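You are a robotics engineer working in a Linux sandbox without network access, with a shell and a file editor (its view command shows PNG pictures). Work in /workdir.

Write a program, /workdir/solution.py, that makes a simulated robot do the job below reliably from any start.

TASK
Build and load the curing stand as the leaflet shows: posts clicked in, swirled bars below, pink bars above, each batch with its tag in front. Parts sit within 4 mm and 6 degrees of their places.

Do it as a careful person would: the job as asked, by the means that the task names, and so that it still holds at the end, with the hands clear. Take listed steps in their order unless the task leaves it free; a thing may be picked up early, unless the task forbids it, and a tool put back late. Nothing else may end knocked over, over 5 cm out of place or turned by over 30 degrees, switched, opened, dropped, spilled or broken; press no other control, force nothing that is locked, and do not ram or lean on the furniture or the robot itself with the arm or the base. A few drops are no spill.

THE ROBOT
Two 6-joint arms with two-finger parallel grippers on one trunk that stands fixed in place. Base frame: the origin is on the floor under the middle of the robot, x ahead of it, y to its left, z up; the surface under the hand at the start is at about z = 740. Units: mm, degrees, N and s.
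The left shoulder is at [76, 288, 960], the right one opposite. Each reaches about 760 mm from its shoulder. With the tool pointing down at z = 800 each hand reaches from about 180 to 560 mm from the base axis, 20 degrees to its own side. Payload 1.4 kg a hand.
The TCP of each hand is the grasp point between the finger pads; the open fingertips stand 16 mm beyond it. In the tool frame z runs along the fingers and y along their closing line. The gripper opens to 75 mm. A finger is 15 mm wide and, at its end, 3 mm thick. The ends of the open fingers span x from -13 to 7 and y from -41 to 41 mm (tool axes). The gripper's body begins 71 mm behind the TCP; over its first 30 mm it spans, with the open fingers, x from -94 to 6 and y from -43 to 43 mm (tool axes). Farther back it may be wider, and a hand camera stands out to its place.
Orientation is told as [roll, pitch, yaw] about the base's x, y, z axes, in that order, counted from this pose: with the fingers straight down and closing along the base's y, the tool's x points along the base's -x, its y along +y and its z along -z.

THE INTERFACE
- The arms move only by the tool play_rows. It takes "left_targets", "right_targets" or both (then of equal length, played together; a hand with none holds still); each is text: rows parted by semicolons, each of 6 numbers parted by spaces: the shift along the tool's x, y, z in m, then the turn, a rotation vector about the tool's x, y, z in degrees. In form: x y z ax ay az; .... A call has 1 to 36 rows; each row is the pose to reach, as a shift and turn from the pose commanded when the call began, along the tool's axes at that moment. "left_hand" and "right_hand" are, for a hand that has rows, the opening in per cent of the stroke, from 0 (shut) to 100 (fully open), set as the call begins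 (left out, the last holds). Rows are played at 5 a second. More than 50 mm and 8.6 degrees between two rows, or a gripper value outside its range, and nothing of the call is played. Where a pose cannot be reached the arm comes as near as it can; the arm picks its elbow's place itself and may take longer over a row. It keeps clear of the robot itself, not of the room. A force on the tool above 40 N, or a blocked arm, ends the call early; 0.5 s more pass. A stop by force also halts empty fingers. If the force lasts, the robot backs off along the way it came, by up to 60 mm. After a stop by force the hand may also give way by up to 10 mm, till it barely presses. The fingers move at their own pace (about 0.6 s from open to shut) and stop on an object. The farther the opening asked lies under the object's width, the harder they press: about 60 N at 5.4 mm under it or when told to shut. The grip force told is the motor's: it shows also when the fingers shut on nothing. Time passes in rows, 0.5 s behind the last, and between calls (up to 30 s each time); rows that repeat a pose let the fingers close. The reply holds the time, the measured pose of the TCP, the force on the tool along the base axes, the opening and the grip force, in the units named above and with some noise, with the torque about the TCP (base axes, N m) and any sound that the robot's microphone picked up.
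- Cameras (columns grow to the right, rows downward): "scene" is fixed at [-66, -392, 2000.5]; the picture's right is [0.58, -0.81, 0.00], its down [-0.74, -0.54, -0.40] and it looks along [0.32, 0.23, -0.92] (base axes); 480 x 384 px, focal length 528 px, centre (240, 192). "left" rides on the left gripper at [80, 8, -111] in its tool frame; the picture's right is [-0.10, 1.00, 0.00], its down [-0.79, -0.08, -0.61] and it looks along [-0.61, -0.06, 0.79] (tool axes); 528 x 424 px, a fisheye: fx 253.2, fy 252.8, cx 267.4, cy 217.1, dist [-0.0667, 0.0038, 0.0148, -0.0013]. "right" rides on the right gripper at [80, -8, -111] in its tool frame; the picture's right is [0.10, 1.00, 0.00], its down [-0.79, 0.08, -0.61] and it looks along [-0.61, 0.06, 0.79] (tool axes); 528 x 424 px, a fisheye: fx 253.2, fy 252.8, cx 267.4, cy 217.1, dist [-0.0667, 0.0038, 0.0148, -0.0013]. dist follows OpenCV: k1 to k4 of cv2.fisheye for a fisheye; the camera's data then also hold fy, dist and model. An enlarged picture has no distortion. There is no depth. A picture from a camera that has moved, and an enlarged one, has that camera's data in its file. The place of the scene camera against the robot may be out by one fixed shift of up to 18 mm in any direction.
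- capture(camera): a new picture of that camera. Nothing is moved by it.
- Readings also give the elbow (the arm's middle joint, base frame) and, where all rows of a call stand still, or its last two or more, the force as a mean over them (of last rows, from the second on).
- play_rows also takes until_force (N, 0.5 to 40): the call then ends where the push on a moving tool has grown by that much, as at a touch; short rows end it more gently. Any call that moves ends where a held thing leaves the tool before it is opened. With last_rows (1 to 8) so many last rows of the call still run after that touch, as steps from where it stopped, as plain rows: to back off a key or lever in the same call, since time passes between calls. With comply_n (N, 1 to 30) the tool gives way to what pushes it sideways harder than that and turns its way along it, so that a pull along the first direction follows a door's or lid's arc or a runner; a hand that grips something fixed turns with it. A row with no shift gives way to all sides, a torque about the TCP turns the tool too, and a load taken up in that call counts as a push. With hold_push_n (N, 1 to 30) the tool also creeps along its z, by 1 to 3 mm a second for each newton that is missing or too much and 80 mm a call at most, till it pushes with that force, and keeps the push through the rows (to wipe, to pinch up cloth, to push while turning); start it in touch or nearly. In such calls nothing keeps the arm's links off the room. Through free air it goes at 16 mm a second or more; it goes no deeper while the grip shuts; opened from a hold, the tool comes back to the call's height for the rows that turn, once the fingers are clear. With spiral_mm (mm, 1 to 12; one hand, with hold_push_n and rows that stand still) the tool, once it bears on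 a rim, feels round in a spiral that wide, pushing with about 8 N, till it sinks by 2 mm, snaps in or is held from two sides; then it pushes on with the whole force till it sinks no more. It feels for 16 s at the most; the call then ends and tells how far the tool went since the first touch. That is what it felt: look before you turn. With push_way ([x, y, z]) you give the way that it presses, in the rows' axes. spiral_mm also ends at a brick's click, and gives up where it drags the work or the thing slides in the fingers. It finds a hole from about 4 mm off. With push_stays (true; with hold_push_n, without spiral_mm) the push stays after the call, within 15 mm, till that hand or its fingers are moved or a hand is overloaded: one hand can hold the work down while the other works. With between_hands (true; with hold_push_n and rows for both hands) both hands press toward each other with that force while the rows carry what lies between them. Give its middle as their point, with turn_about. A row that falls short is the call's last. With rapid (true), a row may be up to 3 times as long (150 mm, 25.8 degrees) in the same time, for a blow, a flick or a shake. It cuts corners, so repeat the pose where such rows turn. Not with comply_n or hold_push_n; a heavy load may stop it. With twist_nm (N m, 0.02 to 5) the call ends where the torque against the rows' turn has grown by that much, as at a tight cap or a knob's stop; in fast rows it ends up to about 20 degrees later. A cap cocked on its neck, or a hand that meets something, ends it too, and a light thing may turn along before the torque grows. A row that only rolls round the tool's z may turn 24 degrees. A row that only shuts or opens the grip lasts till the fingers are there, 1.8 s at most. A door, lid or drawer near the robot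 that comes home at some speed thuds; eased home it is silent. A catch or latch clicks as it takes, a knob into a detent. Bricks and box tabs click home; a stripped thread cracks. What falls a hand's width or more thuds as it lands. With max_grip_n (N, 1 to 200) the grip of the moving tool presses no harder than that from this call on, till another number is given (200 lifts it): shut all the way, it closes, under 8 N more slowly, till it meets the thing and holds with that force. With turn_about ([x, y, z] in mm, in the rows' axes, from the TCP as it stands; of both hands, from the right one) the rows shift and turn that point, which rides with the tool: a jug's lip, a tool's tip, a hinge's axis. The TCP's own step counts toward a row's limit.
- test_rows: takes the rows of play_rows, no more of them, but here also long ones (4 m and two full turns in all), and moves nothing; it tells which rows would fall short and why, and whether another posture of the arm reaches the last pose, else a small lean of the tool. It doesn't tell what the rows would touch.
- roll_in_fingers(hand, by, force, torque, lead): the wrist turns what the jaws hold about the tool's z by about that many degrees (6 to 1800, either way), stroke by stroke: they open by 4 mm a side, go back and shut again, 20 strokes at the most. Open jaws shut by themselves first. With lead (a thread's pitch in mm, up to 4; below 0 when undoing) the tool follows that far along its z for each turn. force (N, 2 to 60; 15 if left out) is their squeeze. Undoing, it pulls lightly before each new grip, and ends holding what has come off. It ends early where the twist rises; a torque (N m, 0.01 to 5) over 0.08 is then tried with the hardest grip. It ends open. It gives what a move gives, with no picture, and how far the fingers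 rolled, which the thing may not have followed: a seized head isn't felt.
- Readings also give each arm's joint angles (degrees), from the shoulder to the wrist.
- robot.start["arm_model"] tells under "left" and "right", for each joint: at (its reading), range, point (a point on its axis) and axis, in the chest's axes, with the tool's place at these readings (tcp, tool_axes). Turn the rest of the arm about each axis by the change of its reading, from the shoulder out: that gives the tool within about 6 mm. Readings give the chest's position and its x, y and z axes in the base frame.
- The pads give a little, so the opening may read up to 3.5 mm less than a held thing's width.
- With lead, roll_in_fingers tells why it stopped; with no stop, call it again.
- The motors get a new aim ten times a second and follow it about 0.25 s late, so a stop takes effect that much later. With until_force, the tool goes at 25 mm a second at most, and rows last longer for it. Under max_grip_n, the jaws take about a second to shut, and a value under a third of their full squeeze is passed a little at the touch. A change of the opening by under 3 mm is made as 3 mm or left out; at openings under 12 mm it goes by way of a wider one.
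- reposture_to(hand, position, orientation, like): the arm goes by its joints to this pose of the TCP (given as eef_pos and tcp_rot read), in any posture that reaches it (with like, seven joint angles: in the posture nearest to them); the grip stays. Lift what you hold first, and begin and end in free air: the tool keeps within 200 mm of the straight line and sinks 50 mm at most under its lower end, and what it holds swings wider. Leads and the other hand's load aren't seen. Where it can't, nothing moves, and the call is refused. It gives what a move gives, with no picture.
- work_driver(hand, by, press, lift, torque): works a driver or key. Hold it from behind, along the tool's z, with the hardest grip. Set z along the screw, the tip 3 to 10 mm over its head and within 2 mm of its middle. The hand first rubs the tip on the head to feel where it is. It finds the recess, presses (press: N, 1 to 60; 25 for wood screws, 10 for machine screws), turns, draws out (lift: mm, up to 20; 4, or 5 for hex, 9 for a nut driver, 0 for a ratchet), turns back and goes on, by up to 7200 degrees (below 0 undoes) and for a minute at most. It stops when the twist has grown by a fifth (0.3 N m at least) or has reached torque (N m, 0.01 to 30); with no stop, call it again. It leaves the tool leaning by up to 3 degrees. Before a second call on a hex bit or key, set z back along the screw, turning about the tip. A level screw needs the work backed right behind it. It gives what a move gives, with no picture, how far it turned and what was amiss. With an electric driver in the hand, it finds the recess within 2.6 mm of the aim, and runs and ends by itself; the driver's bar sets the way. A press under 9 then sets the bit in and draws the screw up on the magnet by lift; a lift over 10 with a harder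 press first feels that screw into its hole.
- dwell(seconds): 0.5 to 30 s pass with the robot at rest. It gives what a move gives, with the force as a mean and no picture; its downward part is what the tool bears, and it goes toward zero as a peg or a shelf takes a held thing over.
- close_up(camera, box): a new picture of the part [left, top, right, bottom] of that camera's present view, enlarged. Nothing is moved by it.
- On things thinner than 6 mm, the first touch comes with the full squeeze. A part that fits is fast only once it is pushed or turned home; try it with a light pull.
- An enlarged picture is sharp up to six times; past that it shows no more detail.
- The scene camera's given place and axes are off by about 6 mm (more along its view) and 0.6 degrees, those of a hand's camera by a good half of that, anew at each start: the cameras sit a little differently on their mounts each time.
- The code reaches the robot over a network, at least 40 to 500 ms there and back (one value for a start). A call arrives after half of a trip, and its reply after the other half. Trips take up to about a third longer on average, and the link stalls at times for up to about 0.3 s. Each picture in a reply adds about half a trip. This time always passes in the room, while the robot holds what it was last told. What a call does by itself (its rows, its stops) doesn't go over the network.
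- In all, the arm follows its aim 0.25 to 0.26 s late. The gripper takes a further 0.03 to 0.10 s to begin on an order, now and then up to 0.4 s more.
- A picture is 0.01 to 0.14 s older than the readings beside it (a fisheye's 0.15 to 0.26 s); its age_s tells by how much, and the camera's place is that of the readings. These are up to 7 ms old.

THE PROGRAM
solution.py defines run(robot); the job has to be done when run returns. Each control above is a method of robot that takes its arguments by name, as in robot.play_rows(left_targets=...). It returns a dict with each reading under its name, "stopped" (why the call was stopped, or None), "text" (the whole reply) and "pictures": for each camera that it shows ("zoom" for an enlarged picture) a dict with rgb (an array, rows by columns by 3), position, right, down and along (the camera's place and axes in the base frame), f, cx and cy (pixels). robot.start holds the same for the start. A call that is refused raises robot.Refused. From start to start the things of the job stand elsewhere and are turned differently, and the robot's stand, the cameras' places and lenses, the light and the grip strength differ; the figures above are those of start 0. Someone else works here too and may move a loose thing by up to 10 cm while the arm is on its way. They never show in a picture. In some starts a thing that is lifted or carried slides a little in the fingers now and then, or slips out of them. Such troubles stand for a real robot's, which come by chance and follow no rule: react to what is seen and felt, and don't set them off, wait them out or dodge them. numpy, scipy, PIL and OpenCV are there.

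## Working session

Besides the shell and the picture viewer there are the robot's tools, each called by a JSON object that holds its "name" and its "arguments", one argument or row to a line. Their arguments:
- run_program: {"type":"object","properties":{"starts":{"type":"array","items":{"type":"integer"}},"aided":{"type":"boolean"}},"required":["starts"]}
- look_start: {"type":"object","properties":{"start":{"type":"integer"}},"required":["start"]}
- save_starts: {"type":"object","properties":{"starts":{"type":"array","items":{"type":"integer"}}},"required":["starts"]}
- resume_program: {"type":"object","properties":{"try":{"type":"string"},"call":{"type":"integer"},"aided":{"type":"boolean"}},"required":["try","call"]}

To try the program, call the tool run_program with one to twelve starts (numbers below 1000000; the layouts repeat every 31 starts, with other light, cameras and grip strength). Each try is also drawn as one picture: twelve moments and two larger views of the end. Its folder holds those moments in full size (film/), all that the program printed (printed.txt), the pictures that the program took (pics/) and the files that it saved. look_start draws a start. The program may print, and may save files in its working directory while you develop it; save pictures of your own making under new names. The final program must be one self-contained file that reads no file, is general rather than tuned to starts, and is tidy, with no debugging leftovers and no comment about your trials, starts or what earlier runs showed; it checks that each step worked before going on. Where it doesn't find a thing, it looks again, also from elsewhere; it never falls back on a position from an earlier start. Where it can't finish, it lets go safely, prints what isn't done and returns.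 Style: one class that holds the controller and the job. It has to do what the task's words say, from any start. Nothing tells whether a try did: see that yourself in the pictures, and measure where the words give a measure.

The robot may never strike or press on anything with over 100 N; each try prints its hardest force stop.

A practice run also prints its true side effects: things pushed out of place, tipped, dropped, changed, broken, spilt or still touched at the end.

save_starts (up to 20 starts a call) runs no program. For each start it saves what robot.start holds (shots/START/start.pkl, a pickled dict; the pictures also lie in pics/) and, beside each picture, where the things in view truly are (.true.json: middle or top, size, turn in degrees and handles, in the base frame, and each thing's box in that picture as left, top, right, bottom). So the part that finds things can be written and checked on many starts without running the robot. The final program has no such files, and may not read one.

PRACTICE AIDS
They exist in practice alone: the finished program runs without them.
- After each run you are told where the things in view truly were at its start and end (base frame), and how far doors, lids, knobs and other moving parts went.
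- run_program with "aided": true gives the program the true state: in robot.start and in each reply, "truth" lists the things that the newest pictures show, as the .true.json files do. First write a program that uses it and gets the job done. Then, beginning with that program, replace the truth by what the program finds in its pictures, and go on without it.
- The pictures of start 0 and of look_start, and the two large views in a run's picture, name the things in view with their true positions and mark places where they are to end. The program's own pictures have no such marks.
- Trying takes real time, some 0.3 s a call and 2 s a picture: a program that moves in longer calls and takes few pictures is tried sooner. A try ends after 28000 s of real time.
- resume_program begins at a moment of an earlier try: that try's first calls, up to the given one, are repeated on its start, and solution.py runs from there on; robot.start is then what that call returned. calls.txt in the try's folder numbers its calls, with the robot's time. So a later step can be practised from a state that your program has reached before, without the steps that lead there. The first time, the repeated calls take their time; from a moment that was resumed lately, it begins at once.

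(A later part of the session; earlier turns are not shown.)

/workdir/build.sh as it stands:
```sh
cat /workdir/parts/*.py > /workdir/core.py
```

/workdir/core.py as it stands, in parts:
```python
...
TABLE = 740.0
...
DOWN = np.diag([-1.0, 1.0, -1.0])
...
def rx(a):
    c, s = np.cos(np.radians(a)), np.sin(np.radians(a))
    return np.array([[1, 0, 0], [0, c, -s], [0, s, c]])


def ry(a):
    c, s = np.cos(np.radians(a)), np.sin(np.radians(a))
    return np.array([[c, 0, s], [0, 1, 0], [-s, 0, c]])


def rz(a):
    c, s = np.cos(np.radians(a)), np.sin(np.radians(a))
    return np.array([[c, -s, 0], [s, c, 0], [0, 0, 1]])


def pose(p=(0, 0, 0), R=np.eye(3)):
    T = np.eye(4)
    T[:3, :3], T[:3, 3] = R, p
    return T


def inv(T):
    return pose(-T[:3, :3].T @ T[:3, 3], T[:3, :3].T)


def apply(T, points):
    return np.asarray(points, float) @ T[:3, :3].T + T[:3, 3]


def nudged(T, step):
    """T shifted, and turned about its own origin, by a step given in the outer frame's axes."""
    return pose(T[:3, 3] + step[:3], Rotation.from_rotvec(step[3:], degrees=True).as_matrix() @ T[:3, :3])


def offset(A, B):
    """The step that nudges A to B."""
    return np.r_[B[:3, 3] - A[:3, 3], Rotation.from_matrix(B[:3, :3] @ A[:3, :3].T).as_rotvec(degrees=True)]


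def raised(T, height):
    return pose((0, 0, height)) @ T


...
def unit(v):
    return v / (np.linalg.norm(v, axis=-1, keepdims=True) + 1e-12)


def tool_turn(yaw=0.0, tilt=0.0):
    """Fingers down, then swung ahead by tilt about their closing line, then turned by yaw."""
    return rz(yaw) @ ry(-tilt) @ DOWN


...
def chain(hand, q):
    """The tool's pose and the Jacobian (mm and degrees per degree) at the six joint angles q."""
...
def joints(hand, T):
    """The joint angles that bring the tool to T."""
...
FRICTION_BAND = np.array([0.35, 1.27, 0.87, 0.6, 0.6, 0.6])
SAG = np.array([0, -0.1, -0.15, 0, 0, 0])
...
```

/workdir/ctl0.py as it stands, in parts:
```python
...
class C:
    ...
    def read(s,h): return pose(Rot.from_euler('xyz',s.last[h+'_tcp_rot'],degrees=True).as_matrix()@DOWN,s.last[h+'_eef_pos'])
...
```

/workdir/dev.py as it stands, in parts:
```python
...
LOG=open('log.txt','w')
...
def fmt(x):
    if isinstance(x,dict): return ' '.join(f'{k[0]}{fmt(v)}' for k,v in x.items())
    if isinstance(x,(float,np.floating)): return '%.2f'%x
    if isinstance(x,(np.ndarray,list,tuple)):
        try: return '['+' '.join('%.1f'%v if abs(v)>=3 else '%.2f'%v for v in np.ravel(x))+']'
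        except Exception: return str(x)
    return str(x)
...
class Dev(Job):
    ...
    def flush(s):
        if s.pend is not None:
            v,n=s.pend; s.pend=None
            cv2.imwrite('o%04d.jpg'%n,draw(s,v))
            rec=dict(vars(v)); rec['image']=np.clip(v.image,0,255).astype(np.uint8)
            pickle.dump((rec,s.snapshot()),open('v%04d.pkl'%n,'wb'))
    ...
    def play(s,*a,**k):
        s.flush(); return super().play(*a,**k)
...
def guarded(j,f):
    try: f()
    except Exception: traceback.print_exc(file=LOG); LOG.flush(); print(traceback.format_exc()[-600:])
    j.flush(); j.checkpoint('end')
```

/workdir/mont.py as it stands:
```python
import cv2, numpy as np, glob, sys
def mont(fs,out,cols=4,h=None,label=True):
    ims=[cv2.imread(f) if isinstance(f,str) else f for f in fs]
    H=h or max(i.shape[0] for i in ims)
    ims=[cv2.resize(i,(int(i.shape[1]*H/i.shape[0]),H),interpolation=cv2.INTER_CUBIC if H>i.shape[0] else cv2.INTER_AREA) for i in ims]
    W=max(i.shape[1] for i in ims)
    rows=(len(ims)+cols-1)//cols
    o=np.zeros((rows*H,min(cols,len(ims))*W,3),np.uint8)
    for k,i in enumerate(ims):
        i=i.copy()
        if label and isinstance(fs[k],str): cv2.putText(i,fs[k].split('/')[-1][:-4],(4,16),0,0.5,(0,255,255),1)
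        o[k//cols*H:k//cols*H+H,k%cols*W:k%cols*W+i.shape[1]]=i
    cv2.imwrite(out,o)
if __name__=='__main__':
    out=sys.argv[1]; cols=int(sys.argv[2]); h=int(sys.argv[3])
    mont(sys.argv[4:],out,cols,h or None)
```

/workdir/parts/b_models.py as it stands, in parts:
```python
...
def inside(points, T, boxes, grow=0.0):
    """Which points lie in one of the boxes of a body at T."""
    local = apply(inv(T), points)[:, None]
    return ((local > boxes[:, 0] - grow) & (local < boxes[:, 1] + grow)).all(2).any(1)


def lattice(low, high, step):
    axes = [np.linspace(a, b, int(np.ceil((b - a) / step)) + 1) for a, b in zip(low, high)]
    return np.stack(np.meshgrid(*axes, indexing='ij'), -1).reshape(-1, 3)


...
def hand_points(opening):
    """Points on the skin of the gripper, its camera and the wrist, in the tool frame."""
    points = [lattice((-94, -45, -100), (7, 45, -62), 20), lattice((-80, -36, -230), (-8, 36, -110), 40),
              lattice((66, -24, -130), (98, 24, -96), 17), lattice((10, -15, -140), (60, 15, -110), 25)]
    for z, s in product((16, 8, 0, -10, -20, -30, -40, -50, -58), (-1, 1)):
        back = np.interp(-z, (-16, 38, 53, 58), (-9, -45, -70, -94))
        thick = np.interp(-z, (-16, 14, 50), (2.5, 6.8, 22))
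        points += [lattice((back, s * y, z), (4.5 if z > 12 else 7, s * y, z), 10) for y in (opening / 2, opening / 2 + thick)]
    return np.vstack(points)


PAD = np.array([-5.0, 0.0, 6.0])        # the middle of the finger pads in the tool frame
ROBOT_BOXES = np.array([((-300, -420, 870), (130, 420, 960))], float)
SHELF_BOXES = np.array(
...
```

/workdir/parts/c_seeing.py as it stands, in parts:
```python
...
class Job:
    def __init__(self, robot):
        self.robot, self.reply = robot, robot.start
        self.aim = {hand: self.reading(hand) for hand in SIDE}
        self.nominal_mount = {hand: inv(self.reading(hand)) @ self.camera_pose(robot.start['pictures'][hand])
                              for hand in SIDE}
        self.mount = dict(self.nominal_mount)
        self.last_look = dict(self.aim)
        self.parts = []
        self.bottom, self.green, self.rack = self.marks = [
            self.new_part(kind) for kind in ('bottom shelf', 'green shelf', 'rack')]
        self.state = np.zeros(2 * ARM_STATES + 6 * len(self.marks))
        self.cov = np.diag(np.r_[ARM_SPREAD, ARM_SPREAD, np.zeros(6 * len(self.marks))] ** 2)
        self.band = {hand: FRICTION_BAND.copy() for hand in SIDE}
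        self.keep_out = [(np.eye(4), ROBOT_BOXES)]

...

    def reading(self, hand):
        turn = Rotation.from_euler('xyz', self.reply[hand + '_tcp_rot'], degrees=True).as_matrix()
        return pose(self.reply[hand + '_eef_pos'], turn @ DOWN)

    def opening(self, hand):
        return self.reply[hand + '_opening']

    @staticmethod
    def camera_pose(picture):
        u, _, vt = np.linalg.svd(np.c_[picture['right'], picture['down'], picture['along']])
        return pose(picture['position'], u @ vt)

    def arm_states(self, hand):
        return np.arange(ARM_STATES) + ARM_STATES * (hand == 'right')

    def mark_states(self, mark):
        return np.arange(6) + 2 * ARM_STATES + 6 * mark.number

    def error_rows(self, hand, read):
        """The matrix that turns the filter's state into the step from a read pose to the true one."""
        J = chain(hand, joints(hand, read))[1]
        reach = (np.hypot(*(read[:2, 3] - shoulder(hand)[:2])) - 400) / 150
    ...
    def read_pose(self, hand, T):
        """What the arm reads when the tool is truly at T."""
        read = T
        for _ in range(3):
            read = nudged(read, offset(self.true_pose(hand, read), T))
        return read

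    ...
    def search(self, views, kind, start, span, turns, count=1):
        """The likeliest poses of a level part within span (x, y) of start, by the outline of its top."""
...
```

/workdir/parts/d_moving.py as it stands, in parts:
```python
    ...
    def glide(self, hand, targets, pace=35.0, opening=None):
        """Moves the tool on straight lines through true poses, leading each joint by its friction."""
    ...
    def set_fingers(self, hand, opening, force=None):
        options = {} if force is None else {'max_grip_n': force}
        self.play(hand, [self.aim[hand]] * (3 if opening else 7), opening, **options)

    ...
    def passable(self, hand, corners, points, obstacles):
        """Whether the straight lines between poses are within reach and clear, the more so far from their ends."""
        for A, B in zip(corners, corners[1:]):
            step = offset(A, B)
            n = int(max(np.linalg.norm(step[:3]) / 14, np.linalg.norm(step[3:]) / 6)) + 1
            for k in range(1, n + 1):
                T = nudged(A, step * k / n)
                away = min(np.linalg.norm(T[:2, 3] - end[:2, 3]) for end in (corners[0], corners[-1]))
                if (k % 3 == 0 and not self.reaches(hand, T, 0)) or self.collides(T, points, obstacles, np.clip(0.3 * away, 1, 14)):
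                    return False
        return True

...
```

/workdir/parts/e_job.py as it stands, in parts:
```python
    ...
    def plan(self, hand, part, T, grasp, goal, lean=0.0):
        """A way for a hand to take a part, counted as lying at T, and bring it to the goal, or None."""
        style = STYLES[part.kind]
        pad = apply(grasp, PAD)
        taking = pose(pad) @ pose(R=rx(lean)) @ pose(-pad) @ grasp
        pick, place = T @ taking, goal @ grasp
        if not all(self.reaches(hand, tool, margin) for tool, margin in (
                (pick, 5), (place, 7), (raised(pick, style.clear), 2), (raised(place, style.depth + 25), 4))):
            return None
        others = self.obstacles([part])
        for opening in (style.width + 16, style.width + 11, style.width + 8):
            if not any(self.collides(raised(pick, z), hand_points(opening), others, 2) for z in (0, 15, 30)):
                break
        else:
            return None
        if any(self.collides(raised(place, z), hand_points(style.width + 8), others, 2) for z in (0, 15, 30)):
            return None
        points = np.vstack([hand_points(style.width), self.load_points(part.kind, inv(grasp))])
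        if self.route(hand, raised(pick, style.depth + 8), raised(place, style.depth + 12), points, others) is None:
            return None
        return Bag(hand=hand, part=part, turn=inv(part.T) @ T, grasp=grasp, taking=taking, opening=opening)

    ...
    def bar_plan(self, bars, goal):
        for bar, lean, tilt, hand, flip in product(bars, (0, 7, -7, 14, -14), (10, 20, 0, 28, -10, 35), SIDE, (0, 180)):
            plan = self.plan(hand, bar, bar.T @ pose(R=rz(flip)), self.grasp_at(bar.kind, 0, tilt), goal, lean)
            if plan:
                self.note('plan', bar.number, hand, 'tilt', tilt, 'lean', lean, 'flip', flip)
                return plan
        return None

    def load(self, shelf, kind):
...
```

```bash
cd /workdir && cat > solution.py <<'E'
import sys,re
sys.path.insert(0,'/workdir')
from dev import *
def run(robot):
    j=Dev(robot)
    j.glide('left',[pose((320,420,960),DOWN)]); j.glide('right',[pose((360,-300,900),DOWN)])
    out=[]
    def test(hand,Ts):
        rows=[offset(np.eye(4), inv(j.aim[hand]) @ T) * [1e-3,1e-3,1e-3,1,1,1] for T in Ts]
        try: r=robot.test_rows(**{hand+'_targets':';'.join(' '.join('%.5f'%v for v in row) for row in rows)})
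        except robot.Refused as e: return 'REFUSED '+str(e)
        return r['text']
    def lim(op,Ts,tag):
        t=test('right',Ts)
        m=re.search(r'\(row (\d+): ([^;]*); short by ([\d.]+) mm and ([\d.]+)',t)
        if m and 'body' in m[2]:
            k=int(m[1])-1; d=unit(Ts[0][:3,3]-Ts[-1][:3,3]); T=pose(Ts[k][:3,3]+d*float(m[3]),Ts[k][:3,:3]); out.append((op,T,d,tag))
    for op in (75,44,36,28):
      j.set_fingers('right',op)
      for z in (789,805,830):
        for yaw,tilt,lean in ((90,0,0),(90,0,10),(90,0,20),(90,0,30),(90,0,-10),(90,0,-20),(70,10,0),(110,10,0),(70,-10,10)):
            R=rz(yaw)@rx(lean)@ry(-tilt)@DOWN
            lim(op,[pose((x,-130,z),R) for x in range(280,119,-5)],(yaw,tilt,lean))
    for x in (60,100,130):
        for tilt in (0,20):
            lim(28,[pose((300,-60,930),tool_turn(0,tilt))][:0]+[pose((x+130,-60,z),tool_turn(0,tilt)) for z in range(880,745,-5)],(0,tilt,0))
    for yaw in (0,90): lim(28,[pose((135,-60,z),tool_turn(yaw,0)) for z in range(900,800,-5)],(yaw,0,0))
    pickle.dump(out,open('body.pkl','wb'))
    LOG.flush()
E
```

```text
(no output)
```

{"name": "run_program", "arguments": {
  "starts": [0]
}}

```text
start 0: the program ran to its end; ended at 35 s after 122 calls; force stops 0; side effects: none; picture: runs/014_start0/film.png
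truly, at the start (base frame, mm): bottom slatted shelf middle [408.0, -118.0, 748.0], turned -92.0 degrees; green-ended shelf middle [243.0, -127.0, 748.0], turned -93.0 degrees; swirled soap bar middle [209.0, 144.0, 770.0], turned -111.0 degrees; swirled soap bar middle [273.0, 133.0, 770.0], turned -90.0 degrees; swirled soap bar middle [337.0, 144.0, 770.0], turned -81.0 degrees; swirled soap bar middle [403.0, 133.0, 770.0], turned -92.0 degrees; swirled soap bar middle [458.0, 150.0, 770.0], turned -94.0 degrees; swirled soap bar middle [528.0, 144.0, 770.0], turned -86.0 degrees; batch tag middle [538.0, 32.0, 764.0], turned -94.0 degrees; rose clay soap bar middle [210.0, -376.0, 770.0], turned -106.0 degrees; rose clay soap bar middle [267.0, -377.0, 770.0], turned -90.0 degrees; rose clay soap bar middle [330.0, -396.0, 770.0], turned -94.0 degrees; rose clay soap bar middle [389.0, -393.0, 770.0], turned -95.0 degrees; rose clay soap bar middle [450.0, -371.0, 770.0], turned -70.0 degrees; rose clay soap bar middle [523.0, -404.0, 770.0], turned -102.0 degrees; batch tag middle [520.0, -238.0, 764.0], turned -94.0 degrees
truly, at the end (base frame, mm): bottom slatted shelf middle [408.0, -118.0, 748.0], turned -92.0 degrees; green-ended shelf middle [243.0, -127.0, 748.0], turned -93.0 degrees; swirled soap bar middle [209.0, 144.0, 770.0], turned -111.0 degrees; swirled soap bar middle [273.0, 133.0, 770.0], turned -90.0 degrees; swirled soap bar middle [337.0, 144.0, 770.0], turned -81.0 degrees; swirled soap bar middle [403.0, 133.0, 770.0], turned -92.0 degrees; swirled soap bar middle [458.0, 150.0, 770.0], turned -94.0 degrees; swirled soap bar middle [528.0, 144.0, 770.0], turned -86.0 degrees; batch tag middle [538.0, 32.0, 764.0], turned -94.0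 degrees; rose clay soap bar middle [210.0, -376.0, 770.0], turned -106.0 degrees; rose clay soap bar middle [267.0, -377.0, 770.0], turned -90.0 degrees; rose clay soap bar middle [330.0, -396.0, 770.0], turned -94.0 degrees; rose clay soap bar middle [389.0, -393.0, 770.0], turned -95.0 degrees; rose clay soap bar middle [450.0, -371.0, 770.0], turned -70.0 degrees; rose clay soap bar middle [523.0, -404.0, 770.0], turned -102.0 degrees; batch tag middle [520.0, -238.0, 764.0], turned -94.0 degrees
```

```bash
cd /workdir && cat > /tmp/a.py <<'E'
from off import *
o=pickle.load(open('/workdir/runs/014_start0/body.pkl','rb'))
last=None
for op,T,d,tag in o:
    P=apply(T,hand_points(op))
    if d[0]>.5:
        s='%s %.0f(%.0f,%.0f) '%(','.join(map(str,tag)),T[0,3],P[P[:,2]<850][:,0].min(),P[P[:,2]<870][:,0].min())
        key=(op,round(T[2,3]))
        print(('\n%s '%(key,) if key!=last else '')+s,end=''); last=key
    else: print('\n',op,tag,T[:3,3],'lowest z for x<150',P[P[:,0]<150][:,2].min() if (P[:,0]<150).any() else None,end='')
E
PYTHONPATH=/workdir python3 /tmp/a.py
```

```text
Traceback (most recent call last):
  File "/tmp/a.py", line 1, in <module>
    from off import *
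  File "/workdir/off.py", line 4, in <module>
    exec(''.join(open(f).read() for f in sorted(glob.glob('/workdir/parts/*.py'))))
    ~~~~^^^^^^^^^^^^^^^^^^^^^^^^^^^^^^^^^^^^^^^^^^^^^^^^^^^^^^^^^^^^^^^^^^^^^^^^^^^
  File "<string>", line 10, in <module>
ModuleNotFoundError: No module named 'cv2'
```

```bash
cd /workdir && cp /tmp/a.py w1.py && python3 w1.py
```

```text
(75, 789) 90,0,0 228(168,168) 90,0,10 217(167,167) 90,0,20 207(164,164) 90,0,30 208(165,165) 90,0,-10 239(170,170) 90,0,-20 247(171,171) 70,10,0 229(167,167) 110,10,0 250(175,166) 70,-10,10 213(167,167) 
(75, 805) 90,0,0 227(172,167) 90,0,10 214(169,164) 90,0,20 208(165,165) 90,0,30 208(165,165) 90,0,-10 237(170,168) 90,0,-20 247(171,171) 70,10,0 229(172,167) 110,10,0 238(178,163) 70,-10,10 211(168,165) 
(75, 830) 90,0,0 216(172,165) 90,0,10 209(167,164) 90,0,20 208(165,165) 90,0,30 208(165,165) 90,0,-10 227(177,160) 90,0,-20 240(174,164) 70,10,0 217(169,160) 110,10,0 222(173,162) 70,-10,10 207(165,164) 
(44, 789) 90,0,0 212(168,167) 90,0,10 202(167,167) 90,0,20 191(163,163) 90,0,30 191(162,162) 90,0,-10 223(168,165) 90,0,-20 234(164,158) 70,10,0 215(167,154) 110,10,0 236(176,166) 70,-10,10 198(166,166) 
(44, 805) 90,0,0 211(171,166) 90,0,10 200(170,165) 90,0,20 194(166,166) 90,0,30 194(165,165) 90,0,-10 222(170,167) 90,0,-20 233(170,163) 70,10,0 214(172,166) 110,10,0 223(178,163) 70,-10,10 197(169,165) 
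(44, 830) 90,0,0 201(173,165) 90,0,10 194(167,164) 90,0,20 194(166,166) 90,0,30 194(165,165) 90,0,-10 209(175,163) 90,0,-20 221(177,160) 70,10,0 202(169,160) 110,10,0 208(173,163) 70,-10,10 193(165,165) 
(36, 789) 90,0,0 208(168,163) 90,0,10 198(167,164) 90,0,20 187(162,162) 90,0,30 187(161,161) 90,0,-10 220(165,162) 90,0,-20 234(164,158) 70,10,0 211(163,150) 110,10,0 232(175,162) 70,-10,10 195(167,165) 
(36, 805) 90,0,0 207(171,162) 90,0,10 196(170,165) 90,0,20 190(165,165) 90,0,30 190(164,164) 90,0,-10 218(170,163) 90,0,-20 229(166,159) 70,10,0 210(172,162) 110,10,0 219(178,162) 70,-10,10 193(168,165) 
(36, 830) 90,0,0 197(173,165) 90,0,10 191(168,165) 90,0,20 190(165,165) 90,0,30 190(164,164) 90,0,-10 205(175,163) 90,0,-20 216(176,161) 70,10,0 198(169,160) 110,10,0 204(173,163) 70,-10,10 189(165,164) 
(28, 789) 90,0,0 205(169,160) 90,0,10 194(167,160) 90,0,20 183(162,162) 90,0,30 183(161,161) 90,0,-10 220(165,162) 90,0,-20 234(164,158) 70,10,0 207(159,146) 110,10,0 228(175,158) 70,-10,10 191(167,161) 
(28, 805) 90,0,0 203(171,158) 90,0,10 192(168,165) 90,0,20 186(165,165) 90,0,30 188(166,166) 90,0,-10 214(170,159) 90,0,-20 229(166,159) 70,10,0 206(171,158) 110,10,0 215(177,162) 70,-10,10 189(168,165) 
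(28, 830) 90,0,0 192(172,164) 90,0,10 187(168,165) 90,0,20 186(165,165) 90,0,30 187(165,165) 90,0,-10 201(175,163) 90,0,-20 211(175,160) 70,10,0 195(170,160) 110,10,0 200(173,163) 70,-10,10 186(166,165) 
 28 (0, 0, 0) [190. -60. 754.] lowest z for x<150 850.0
 28 (0, 20, 0) [190. -60. 805.] lowest z for x<150 861.6925175495317
 28 (0, 0, 0) [230. -60. 754.] lowest z for x<150 850.0
 28 (0, 20, 0) [230. -60. 791.] lowest z for x<150 847.6925175495317
 28 (0, 20, 0) [260. -60. 791.] lowest z for x<150 847.6925175495317
 28 (0, 0, 0) [135. -60. 876.] lowest z for x<150 859.9999999999999
 28 (90, 0, 0) [135. -60. 876.] lowest z for x<150 859.9999999999999
```

```bash
cd /workdir
python3 - <<'E'
import re
p='/workdir/parts/b_models.py'; s=open(p).read()
s=s.replace("ROBOT_BOXES = np.array([((-300, -420, 870), (130, 420, 960))], float)",
"""# The trunk and the shoulders, which the arms keep out of by their readings.
ROBOT_BOXES = np.array([((-300, -440, 0), (164, 440, 856)), ((-50, 230, 856), (126, 370, 1060)),
                        ((-50, -370, 856), (126, -230, 1060))], float)""")
s=s.replace("lattice((66, -24, -130), (98, 24, -96), 17)","lattice((66, -24, -130), (98, 24, -101), 17)")
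open(p,'w').write(s)
p='/workdir/parts/c_seeing.py'; s=open(p).read()
s=s.replace("self.keep_out = [(np.eye(4), ROBOT_BOXES)]","self.keep_out = []")
open(p,'w').write(s)
p='/workdir/parts/d_moving.py'; s=open(p).read()
s=s.replace('''    @staticmethod
    def collides(T, points, obstacles, margin):
        """Whether points carried at T come within the margin of the table or an obstacle."""
        points = apply(T, points)
        if points[:, 2].min() < TABLE + margin - 2:
            return True
''','''    def collides(self, hand, T, carried, obstacles, margin):
        """Whether points carried by the tool at T come within the margin of the table, the robot or an obstacle."""
        points = apply(T, carried)
        if points[:, 2].min() < TABLE + margin - 2:
            return True
        if points[:, 0].min() < 220 and inside(apply(self.read_pose(hand, T), carried), np.eye(4), ROBOT_BOXES, margin).any():
            return True
''')
s=s.replace("self.collides(T, points, obstacles, np.clip","self.collides(hand, T, points, obstacles, np.clip")
open(p,'w').write(s)
p='/workdir/parts/e_job.py'; s=open(p).read()
s=s.replace("self.collides(raised","self.collides(hand, raised")
s=s.replace("(0, 7, -7, 14, -14)","(0, 7, -7, 14, -14, 21, -21)")
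open(p,'w').write(s)
E
sh build.sh; cat > solution.py <<'E'
import sys
sys.path.insert(0,'/workdir')
from dev import *
def run(robot):
    j=Dev(robot); guarded(j,j.work)
E
```

```text
(no output)
```

{"name": "run_program", "arguments": {
  "starts": [0]
}}

```text
start 0: the program ran to its end; ended at 63 s after 23 calls; force stops 0; side effects: none; picture: runs/015_start0/film.png
truly, at the start (base frame, mm): bottom slatted shelf middle [408.0, -118.0, 748.0], turned -92.0 degrees; green-ended shelf middle [243.0, -127.0, 748.0], turned -93.0 degrees; swirled soap bar middle [209.0, 144.0, 770.0], turned -111.0 degrees; swirled soap bar middle [273.0, 133.0, 770.0], turned -90.0 degrees; swirled soap bar middle [337.0, 144.0, 770.0], turned -81.0 degrees; swirled soap bar middle [403.0, 133.0, 770.0], turned -92.0 degrees; swirled soap bar middle [458.0, 150.0, 770.0], turned -94.0 degrees; swirled soap bar middle [528.0, 144.0, 770.0], turned -86.0 degrees; batch tag middle [538.0, 32.0, 764.0], turned -94.0 degrees; rose clay soap bar middle [210.0, -376.0, 770.0], turned -106.0 degrees; rose clay soap bar middle [267.0, -377.0, 770.0], turned -90.0 degrees; rose clay soap bar middle [330.0, -396.0, 770.0], turned -94.0 degrees; rose clay soap bar middle [389.0, -393.0, 770.0], turned -95.0 degrees; rose clay soap bar middle [450.0, -371.0, 770.0], turned -70.0 degrees; rose clay soap bar middle [523.0, -404.0, 770.0], turned -102.0 degrees; batch tag middle [520.0, -238.0, 764.0], turned -94.0 degrees
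truly, at the end (base frame, mm): bottom slatted shelf middle [408.0, -118.0, 748.0], turned -92.0 degrees; green-ended shelf middle [243.0, -127.0, 748.0], turned -93.0 degrees; swirled soap bar middle [209.0, 144.0, 770.0], turned -111.0 degrees; swirled soap bar middle [273.0, 133.0, 770.0], turned -90.0 degrees; swirled soap bar middle [337.0, 144.0, 770.0], turned -81.0 degrees; swirled soap bar middle [403.0, 133.0, 770.0], turned -92.0 degrees; swirled soap bar middle [458.0, 150.0, 770.0], turned -94.0 degrees; swirled soap bar middle [528.0, 144.0, 770.0], turned -86.0 degrees; batch tag middle [538.0, 32.0, 764.0], turned -94.0 degrees; rose clay soap bar middle [210.0, -376.0, 770.0], turned -106.0 degrees; rose clay soap bar middle [267.0, -377.0, 770.0], turned -90.0 degrees; rose clay soap bar middle [330.0, -396.0, 770.0], turned -94.0 degrees; rose clay soap bar middle [389.0, -393.0, 770.0], turned -95.0 degrees; rose clay soap bar middle [450.0, -371.0, 770.0], turned -70.0 degrees; rose clay soap bar middle [523.0, -404.0, 770.0], turned -102.0 degrees; batch tag middle [520.0, -238.0, 764.0], turned -94.0 degrees
 (most recent call last):
  File "/workdir/dev.py", line 58, in guarded
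    try: f()
         ~^^
  File "/workdir/core.py", line 1096, in work
    self.load(self.bottom, 'swirled bar')
    ~~~~~~~~~^^^^^^^^^^^^^^^^^^^^^^^^^^^^
  File "/workdir/core.py", line 1087, in load
    self.take(plan)
    ~~~~~~~~~^^^^^^
  File "/workdir/core.py", line 1004, in take
    self.travel(hand, hover, plan.opening)
    ~~~~~~~~~~~^^^^^^^^^^^^^^^^^^^^^^^^^^^
  File "/workdir/core.py", line 874, in travel
    raise Trouble('the %s hand finds no clear way' % hand)
core.Trouble: the right hand finds no clear way
```

```bash
cd /workdir; sed -n '/CHECKPOINT bar/,$p' runs/015_start0/log.txt | cut -c1-170 | grep -v ' look ' | head -150
```

```text
23 62 CHECKPOINT bar
Traceback (most recent call last):
  File "/workdir/dev.py", line 58, in guarded
    try: f()
         ~^^
  File "/workdir/core.py", line 1096, in work
    self.load(self.bottom, 'swirled bar')
    ~~~~~~~~~^^^^^^^^^^^^^^^^^^^^^^^^^^^^
  File "/workdir/core.py", line 1087, in load
    self.take(plan)
    ~~~~~~~~~^^^^^^
  File "/workdir/core.py", line 1004, in take
    self.travel(hand, hover, plan.opening)
    ~~~~~~~~~~~^^^^^^^^^^^^^^^^^^^^^^^^^^^
  File "/workdir/core.py", line 874, in travel
    raise Trouble('the %s hand finds no clear way' % hand)
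core.Trouble: the right hand finds no clear way
23 62 CHECKPOINT end
```

```bash
cd /workdir && cat > w2.py <<'E'
from off import *
# regress joint torque (from the force reading) on joint lag, from the saved snapshots
A=[];B=[]
for f in sorted(glob.glob('runs/011_start0/v0*.pkl')+glob.glob('runs/015_start0/v0*.pkl')):
    import core,sys
    rec,s=pickle.load(open(f,'rb')); r=s['reply']
    for h in SIDE:
        q=np.delete(np.array(r[h+'_joint angles']),2)
        T=pose(r[h+'_eef_pos'],Rotation.from_euler('xyz',r[h+'_tcp_rot'],degrees=True).as_matrix()@DOWN)
        q=joints(h,T); J=chain(h,q)[1]
        tau=np.degrees(J[:3]).T@np.array(r[h+'_wrist_force'])/1000+J[3:].T@np.array(r[h+'_wrist_torque'])
        A.append(joints(h,s['aim'][h])-q); B.append(tau)
A=np.array(A);B=np.array(B)
for i in range(6):
    ok=np.abs(A[:,i])<2
    p=np.polyfit(A[ok,i],B[ok,i],1); print(i,'k Nm/rad %.1f'%np.degrees(p[0]),'off %.2f'%p[1],'res %.3f'%np.std(B[ok,i]-np.polyval(p,A[ok,i])),'range',np.ptp(A[ok,i]).round(2))
E
python3 w2.py; python3 - <<'E'
import json
for s in range(10):
    t=json.load(open(f'/workdir/shots/{s}/pics/000_scene.true.json'))['things']
    b=[x for x in t if 'bottom' in x['name']][0]['middle']; g=[x for x in t if 'green' in x['name']]
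    f=lambda k:[(round(x['middle'][0]),round(x['middle'][1]-b[1])) for x in t if k in x['name']]
    print(s,[round(v) for v in b[:2]],f('green'),f('swirled'),f('rose'),f('tag'))
E
```

```text
0 k Nm/rad -38.8 off -0.02 res 0.197 range 1.04
1 k Nm/rad 8.9 off -0.17 res 0.669 range 3.15
2 k Nm/rad -129.8 off 0.39 res 0.680 range 2.35
3 k Nm/rad 29.4 off 0.41 res 1.121 range 1.93
4 k Nm/rad -19.0 off 0.00 res 0.198 range 1.26
5 k Nm/rad -10.0 off -0.02 res 0.154 range 1.77Traceback (most recent call last):
  File "<stdin>", line 4, in <module>
KeyError: 'middle'
```

```bash
cd /workdir && python3 - <<'E'
import json
print(json.load(open(f'/workdir/shots/0/pics/000_scene.true.json'))['things'][0])
for s in range(10):
    t=json.load(open(f'/workdir/shots/{s}/pics/000_scene.true.json'))['things']
    key=[k for k in t[0] if 'middle' in k][0]
    b=[x for x in t if 'bottom' in x['name']][0][key]
    f=lambda k:' '.join('%d,%d'%(round(x[key][0]),round(x[key][1]-b[1])) for x in t if k in x['name'])
    print(s,[round(v) for v in b[:2]],'G',f('green'),'S',f('swirled'),'R',f('rose'),'T',f('tag'))
E
python3 mont.py /tmp/m.png 5 300 shots/?/pics/000_scene.png
```

```text
{'name': 'bottom slatted shelf', 'centre': [408.0, -118.0, 748.0], 'size': [340.0, 131.0, 17.0], 'yaw': -92.0, 'tilt': 0, 'foot_top_z': [740.0, 757.0], 'box': [191, 141, 322, 249]}Traceback (most recent call last):
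  File "<stdin>", line 5, in <module>
IndexError: list index out of range
```

View /tmp/m.png

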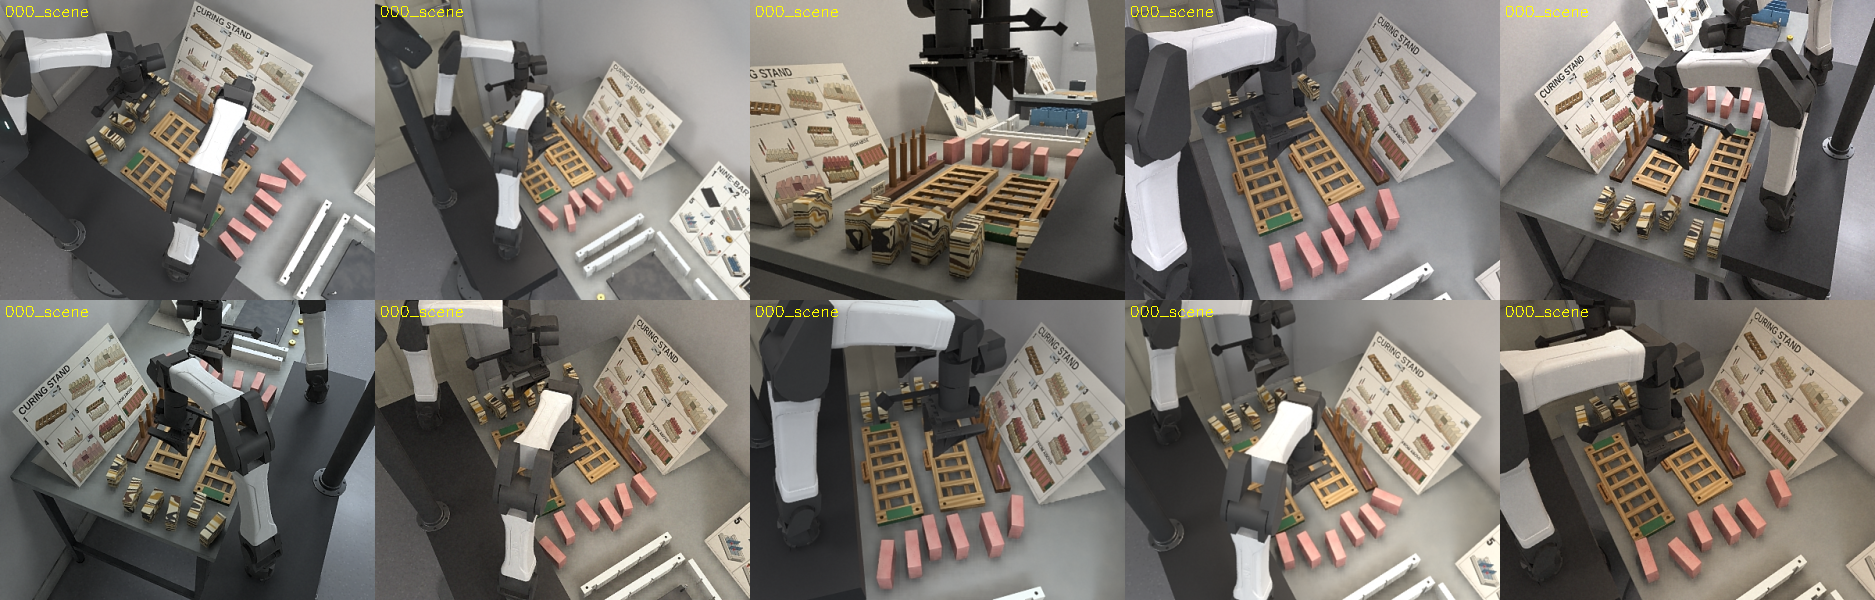

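```bash
cd /workdir && cat >> off.py <<'E'
def all_truth(s):
    out={}
    for f in glob.glob(f'/workdir/shots/{s}/pics/*.true.json'):
        for x in json.load(open(f))['things']: out[(x['name'],*x['centre'])]=x
    return sorted(out.values(),key=lambda x:(x['name'],x['centre'][0]))
E
python3 - <<'E'
from off import *
for s in range(10):
    t=all_truth(s); b=[x for x in t if 'bottom' in x['name']][0]
    f=lambda k:' '.join('%d,%d,%d'%(x['centre'][0],x['centre'][1]-b['centre'][1],x['yaw']+90) for x in t if k in x['name'])
    print(s,b['centre'][:2],b['yaw']+90,'G',f('green'),'T',f('tag'),'\n   S',f('swirled'),'\n   R',f('rose'))
E
```

```text
0 [408.0, -118.0] -2.0 G 243,-9,-3 T 520,-120,-4 538,150,-4 
   S 209,262,-21 273,251,0 337,262,9 403,251,-2 458,268,-4 528,262,4 
   R 210,-258,-16 267,-259,0 330,-278,-4 389,-275,-5 450,-253,20 523,-286,-12
1 [462.0, 35.0] -1.0 G 297,8,1 T 580,133,1 585,-137,1 
   S 253,246,3 304,267,6 357,270,-4 441,267,3 513,251,-3 575,230,21 
   R 254,-250,11 320,-292,-20 379,-249,-2 435,-272,10 511,-253,5 585,-276,-8
2 [415.0, -20.0] 0.0 G 267,13,0 T 525,120,3 537,-150,3 
   S 199,244,12 279,265,5 339,255,-2 395,282,9 450,260,-5 562,261,13 
   R 200,-255,-5 278,-235,5 338,-280,-2 397,-284,4 450,-277,3 519,-253,-3
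3 [472.0, -29.0] 2.0 G 302,-2,-3 T 601,139,0 603,-131,0 
   S 266,253,-10 328,298,-6 382,253,-7 439,238,-5 510,273,-5 581,268,17 
   R 263,-270,-5 329,-272,3 384,-289,-1 430,-237,1 481,-273,-4 553,-250,-16
4 [417.0, 76.0] -4.0 G 245,8,1 T 532,-133,-3 544,136,-3 
   S 201,270,4 253,291,2 340,240,-4 392,282,7 459,285,-8 519,276,5 
   R 213,-226,4 273,-302,6 325,-251,0 389,-261,20 455,-288,-11 545,-275,-13
5 [415.0, -75.0] 2.0 G 241,20,0 T 531,127,1 534,-143,1 
   S 206,289,-17 270,250,2 327,286,13 390,286,-3 458,278,6 540,223,5 
   R 206,-237,-8 257,-280,-1 323,-261,10 404,-250,-4 461,-273,5 594,-246,-12
6 [444.0, 89.0] 4.0 G 252,-20,-5 T 562,91,1 568,-179,1 
   S 214,249,3 275,234,16 334,240,5 392,231,1 456,264,-12 566,222,-8 
   R 193,-309,14 258,-264,-3 336,-263,5 393,-294,-1 453,-275,-17 526,-276,3
7 [413.0, -81.0] -4.0 G 240,1,2 T 529,-109,-4 547,160,-4 
   S 211,244,0 262,232,-4 343,267,-1 391,285,-4 446,253,11 526,274,13 
   R 209,-281,-14 267,-271,-5 314,-242,0 370,-253,2 447,-265,-2 519,-234,-22
8 [422.0, 80.0] -1.0 G 240,2,-1 T 530,-145,-6 558,123,-6 
   S 210,239,12 266,268,3 322,243,7 401,289,2 450,246,4 525,263,-10 
   R 207,-233,-11 263,-260,0 327,-292,-10 396,-267,-1 457,-273,4 529,-244,34
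9 [470.0, -122.0] 1.0 G 285,-10,1 T 578,-115,-6 607,154,-6 
   S 267,246,-11 330,259,8 380,233,-2 434,287,0 492,252,-13 590,275,-1 
   R 246,-241,-8 323,-280,13 386,-241,-6 451,-260,-2 511,-276,1 626,-245,-17
```

```bash
cd /workdir && cat > solution.py <<'E'
import sys,re
sys.path.insert(0,'/workdir')
from dev import *
def run(robot):
    j=Dev(robot); rng=np.random.default_rng(1); rec=[]
    j.glide('left',[pose((320,420,960),DOWN)]); j.glide('right',[pose((360,-300,900),DOWN)])
    h='right'
    X=np.c_[SAG,FRICTION_BAND]; P=np.array([np.diag([.3,.25*b])**2 for b in FRICTION_BAND])
    def step(T,rows,fast=False):
        nonlocal X,P
        q0=joints(h,j.reading(h)); q1=joints(h,T); d=q1-q0
        lag0=joints(h,j.aim[h])-q0
        go=np.abs(d)>0.025
        lag=np.where(go,X[:,0]+np.sign(d)*X[:,1],X[:,0]+0.6*(lag0-X[:,0]))
        aims=[chain(h,q0+d*(u*u*(3-2*u))+lag)[0] for u in np.minimum(np.arange(1,rows+2)/rows,1)]
        j.play(h,aims)
        q=joints(h,j.reading(h)); got=joints(h,j.aim[h])-q
        P=P+np.array([np.diag([.02+.006*np.abs(d).max(),.01+.002*np.abs(d).max()])**2]*6)
        for i in range(6):
            if not go[i]: continue
            H=np.array([1,np.sign(d[i])]); e=got[i]-H@X[i]
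            if (q-q0)[i]*np.sign(d[i])<0.015: e+=np.sign(d[i])*0.5*np.sqrt(H@P[i]@H)
            K=P[i]@H/(H@P[i]@H+(0.15 if fast else 0.02)**2); X[i]+=K*e; P[i]-=np.outer(K,H@P[i])
        rec.append((q0,q1,q,got,X.copy()))
        return offset(T,j.reading(h)),q-q1
    for p,yaw,tilt in (((420,-100,860),0,10),((480,-300,930),-20,25),((300,-50,860),70,0),((430,-20,930),0,25)):
        T=pose(p,tool_turn(yaw,tilt))
        print('go',*map(fmt,step(raised(T,20),14,True)),file=LOG)
        for z in (14,8,3,3,0,-10,5,2,2,0):
            T=nudged(T,np.r_[rng.normal(0,.5,2),0,0,0,0]) if z in(14,8) else T
            print(z,*map(fmt,step(raised(T,z),3)),file=LOG)
        print('c',fmt(X[:,0]),'b',fmt(X[:,1]),file=LOG)
    pickle.dump(rec,open('rec.pkl','wb'))
    LOG.flush()
E
```

```text
(no output)
```

{"name": "run_program", "arguments": {
  "starts": [0]
}}

```text
start 0: the program ran to its end; ended at 82 s after 46 calls; force stops 0; side effects: none; picture: runs/016_start0/film.png
truly, at the start (base frame, mm): bottom slatted shelf middle [408.0, -118.0, 748.0], turned -92.0 degrees; green-ended shelf middle [243.0, -127.0, 748.0], turned -93.0 degrees; swirled soap bar middle [209.0, 144.0, 770.0], turned -111.0 degrees; swirled soap bar middle [273.0, 133.0, 770.0], turned -90.0 degrees; swirled soap bar middle [337.0, 144.0, 770.0], turned -81.0 degrees; swirled soap bar middle [403.0, 133.0, 770.0], turned -92.0 degrees; swirled soap bar middle [458.0, 150.0, 770.0], turned -94.0 degrees; swirled soap bar middle [528.0, 144.0, 770.0], turned -86.0 degrees; batch tag middle [538.0, 32.0, 764.0], turned -94.0 degrees; rose clay soap bar middle [210.0, -376.0, 770.0], turned -106.0 degrees; rose clay soap bar middle [267.0, -377.0, 770.0], turned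 -90.0 degrees; rose clay soap bar middle [330.0, -396.0, 770.0], turned -94.0 degrees; rose clay soap bar middle [389.0, -393.0, 770.0], turned -95.0 degrees; rose clay soap bar middle [450.0, -371.0, 770.0], turned -70.0 degrees; rose clay soap bar middle [523.0, -404.0, 770.0], turned -102.0 degrees; batch tag middle [520.0, -238.0, 764.0], turned -94.0 degrees
truly, at the end (base frame, mm): bottom slatted shelf middle [408.0, -118.0, 748.0], turned -92.0 degrees; green-ended shelf middle [243.0, -127.0, 748.0], turned -93.0 degrees; swirled soap bar middle [209.0, 144.0, 770.0], turned -111.0 degrees; swirled soap bar middle [273.0, 133.0, 770.0], turned -90.0 degrees; swirled soap bar middle [337.0, 144.0, 770.0], turned -81.0 degrees; swirled soap bar middle [403.0, 133.0, 770.0], turned -92.0 degrees; swirled soap bar middle [458.0, 150.0, 770.0], turned -94.0 degrees; swirled soap bar middle [528.0, 144.0, 770.0], turned -86.0 degrees; batch tag middle [538.0, 32.0, 764.0], turned -94.0 degrees; rose clay soap bar middle [210.0, -376.0, 770.0], turned -106.0 degrees; rose clay soap bar middle [267.0, -377.0, 770.0], turned -90.0 degrees; rose clay soap bar middle [330.0, -396.0, 770.0], turned -94.0 degrees; rose clay soap bar middle [389.0, -393.0, 770.0], turned -95.0 degrees; rose clay soap bar middle [450.0, -371.0, 770.0], turned -70.0 degrees; rose clay soap bar middle [523.0, -404.0, 770.0], turned -102.0 degrees; batch tag middle [520.0, -238.0, 764.0], turned -94.0 degrees
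```

```bash
cd /workdir && tail -n +3 runs/016_start0/log.txt | sed 's/0\.\([0-9]\)/.\1/g'
```

```text
go [-.70 -.10 -.60 -.00 .10 .10] [.02 -.03 .20 -.08 .06 .08]
14 [.13 -.21 .30 .10 -.30 -.08] [-.01 -.31 .43 -.42 -.07 -.06]
8 [-.64 -1.66 -2.10 -.20 .80 -.03] [-.24 .59 -.44 .64 .23 .17]
3 [.66 1.04 .30 -.00 -.10 -.10] [.10 .14 -.29 .09 -.08 -.19]
3 [-.14 -.36 -.20 .20 -.20 -.16] [-.07 -.31 .54 -.50 .06 -.11]
0 [.36 .64 .80 .00 -.10 .30] [.08 .00 -.20 .09 -.01 .22]
-10 [.86 -.06 1.40 .00 -.10 .00] [-.04 -.02 -.30 .23 -.04 .05]
5 [-1.34 .54 -1.10 .00 .20 -.10] [.11 .03 .21 -.05 .06 -.22]
2 [.86 -.56 .20 .00 -.10 .00] [-.10 .01 -.07 -.04 -.03 .11]
2 [-.74 .74 .20 -.00 .10 .10] [.12 .01 -.06 .14 .04 -.03]
0 [-.14 -.56 .00 -.20 .20 .17] [-.02 .17 -.27 .36 -.05 .20]
c [.05 -.26 -.02 -.18 -.11 -.08] b [.07 1.28 .89 .65 .39 .34]
go [.40 3.6 -.20 .17 -.06 .48] [.42 .04 .00 -.11 .18 -.00]
14 [-.15 1.78 .30 .09 -.03 .24] [.21 -.07 .03 .01 .09 -.00]
8 [-.38 -1.71 .20 -.17 .06 -.28] [-.16 -.03 -.02 .12 -.21 -.05]
3 [-1.28 -1.01 -2.20 -.10 .25 -.08] [-.10 .01 .44 -.20 -.08 .05]
3 [.32 -.21 -1.00 .09 -.03 -.06] [-.06 .07 .13 -.23 .08 -.03]
0 [1.02 -.41 .80 -.07 -.19 -.10] [-.03 .04 -.19 -.03 -.10 -.04]
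-10 [.22 -.21 1.10 .09 -.03 .04] [-.07 -.03 -.20 .19 .12 .07]
5 [-.18 .29 .30 -.02 -.31 .04] [.05 -.32 .45 -.44 -.03 .00]
2 [-.38 -1.01 -1.50 .03 .09 -.20] [-.15 .05 .25 -.20 .01 -.06]
2 [-.28 .19 2.80 -.05 .12 .06] [.04 -.04 -.61 .77 -.04 .03]
0 [.22 -.41 -.20 .05 -.12 -.06] [-.08 -.06 .15 -.22 .05 -.00]
c [-.04 -.02 -.34 .07 -.20 -.09] b [.08 1.14 .82 .58 .33 .29]
go [5.0 1.60 4.0 .60 -.97 -.81] [-.34 -.25 -.71 -.12 -.34 -.46]
14 [-2.48 -2.55 -3.2 -.59 .43 -.00] [.06 .15 .67 -.09 -.07 -.06]
8 [-.50 -1.12 -.70 -.21 .29 -.00] [-.09 .13 .02 .20 .08 .09]
3 [1.20 1.28 1.90 .12 -.26 -.00] [.04 -.01 -.47 .23 -.11 -.04]
3 [1.10 1.18 1.10 .25 -.20 .10] [-.00 -.04 -.25 -.02 .02 .10]
0 [.60 .68 -.50 .19 -.07 -.00] [-.03 .05 .00 -.24 .07 .03]
-10 [-.30 -.42 .20 -.09 .03 .00] [.01 -.03 .02 .10 -.04 -.01]
5 [-2.70 -2.92 -2.50 -.65 .55 .10] [.03 .15 .53 .18 -.01 .07]
2 [-.70 -.62 -1.00 -.09 .03 .00] [.03 -.03 .30 -.18 -.04 -.03]
2 [.70 .48 .50 .09 -.03 .00] [-.05 .05 -.21 .07 .04 .05]
0 [-.10 -.12 .30 -.09 .03 .00] [.01 .03 -.10 .16 -.04 -.01]
c [.15 -.16 -.13 -.07 .13 .21] b [.05 1.20 .93 .49 .27 .26]
go [-4.0 5.1 .00 .36 .10 1.47] [.63 -.30 .49 -.53 .61 .69]
14 [-.33 -1.12 .30 -.27 .20 -.13] [-.05 .12 -.31 .53 -.10 -.05]
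8 [.21 -.42 .70 .00 .00 -.20] [-.05 -.00 -.16 .20 -.05 -.15]
3 [.01 -.12 -1.50 .00 .10 -.10] [-.03 .09 .17 -.16 .04 -.09]
3 [1.31 .18 1.60 .09 -.30 -.16] [-.03 -.01 -.28 .03 -.16 -.08]
0 [1.01 .68 1.90 .09 -.20 -.06] [.01 .07 -.50 .23 -.08 -.05]
-10 [-1.09 -1.02 -1.90 -.09 .10 -.04] [-.01 -.18 .69 -.37 -.02 -.03]
5 [.21 .18 3.0 .00 .00 .00] [.00 .05 -.76 .71 -.00 -.00]
2 [.41 -.72 -.40 -.09 .10 -.14] [-.10 .12 -.13 .15 -.02 -.04]
2 [.31 -.32 -.20 -.09 .00 -.14] [-.02 .09 -.11 .10 -.11 -.09]
0 [.21 .18 -2.10 .09 -.20 .04] [.02 -.13 .72 -.82 -.05 .04]
c [-.22 -.02 -.15 -.04 -.08 -.08] b [.14 1.21 .75 .51 .31 .41]
```

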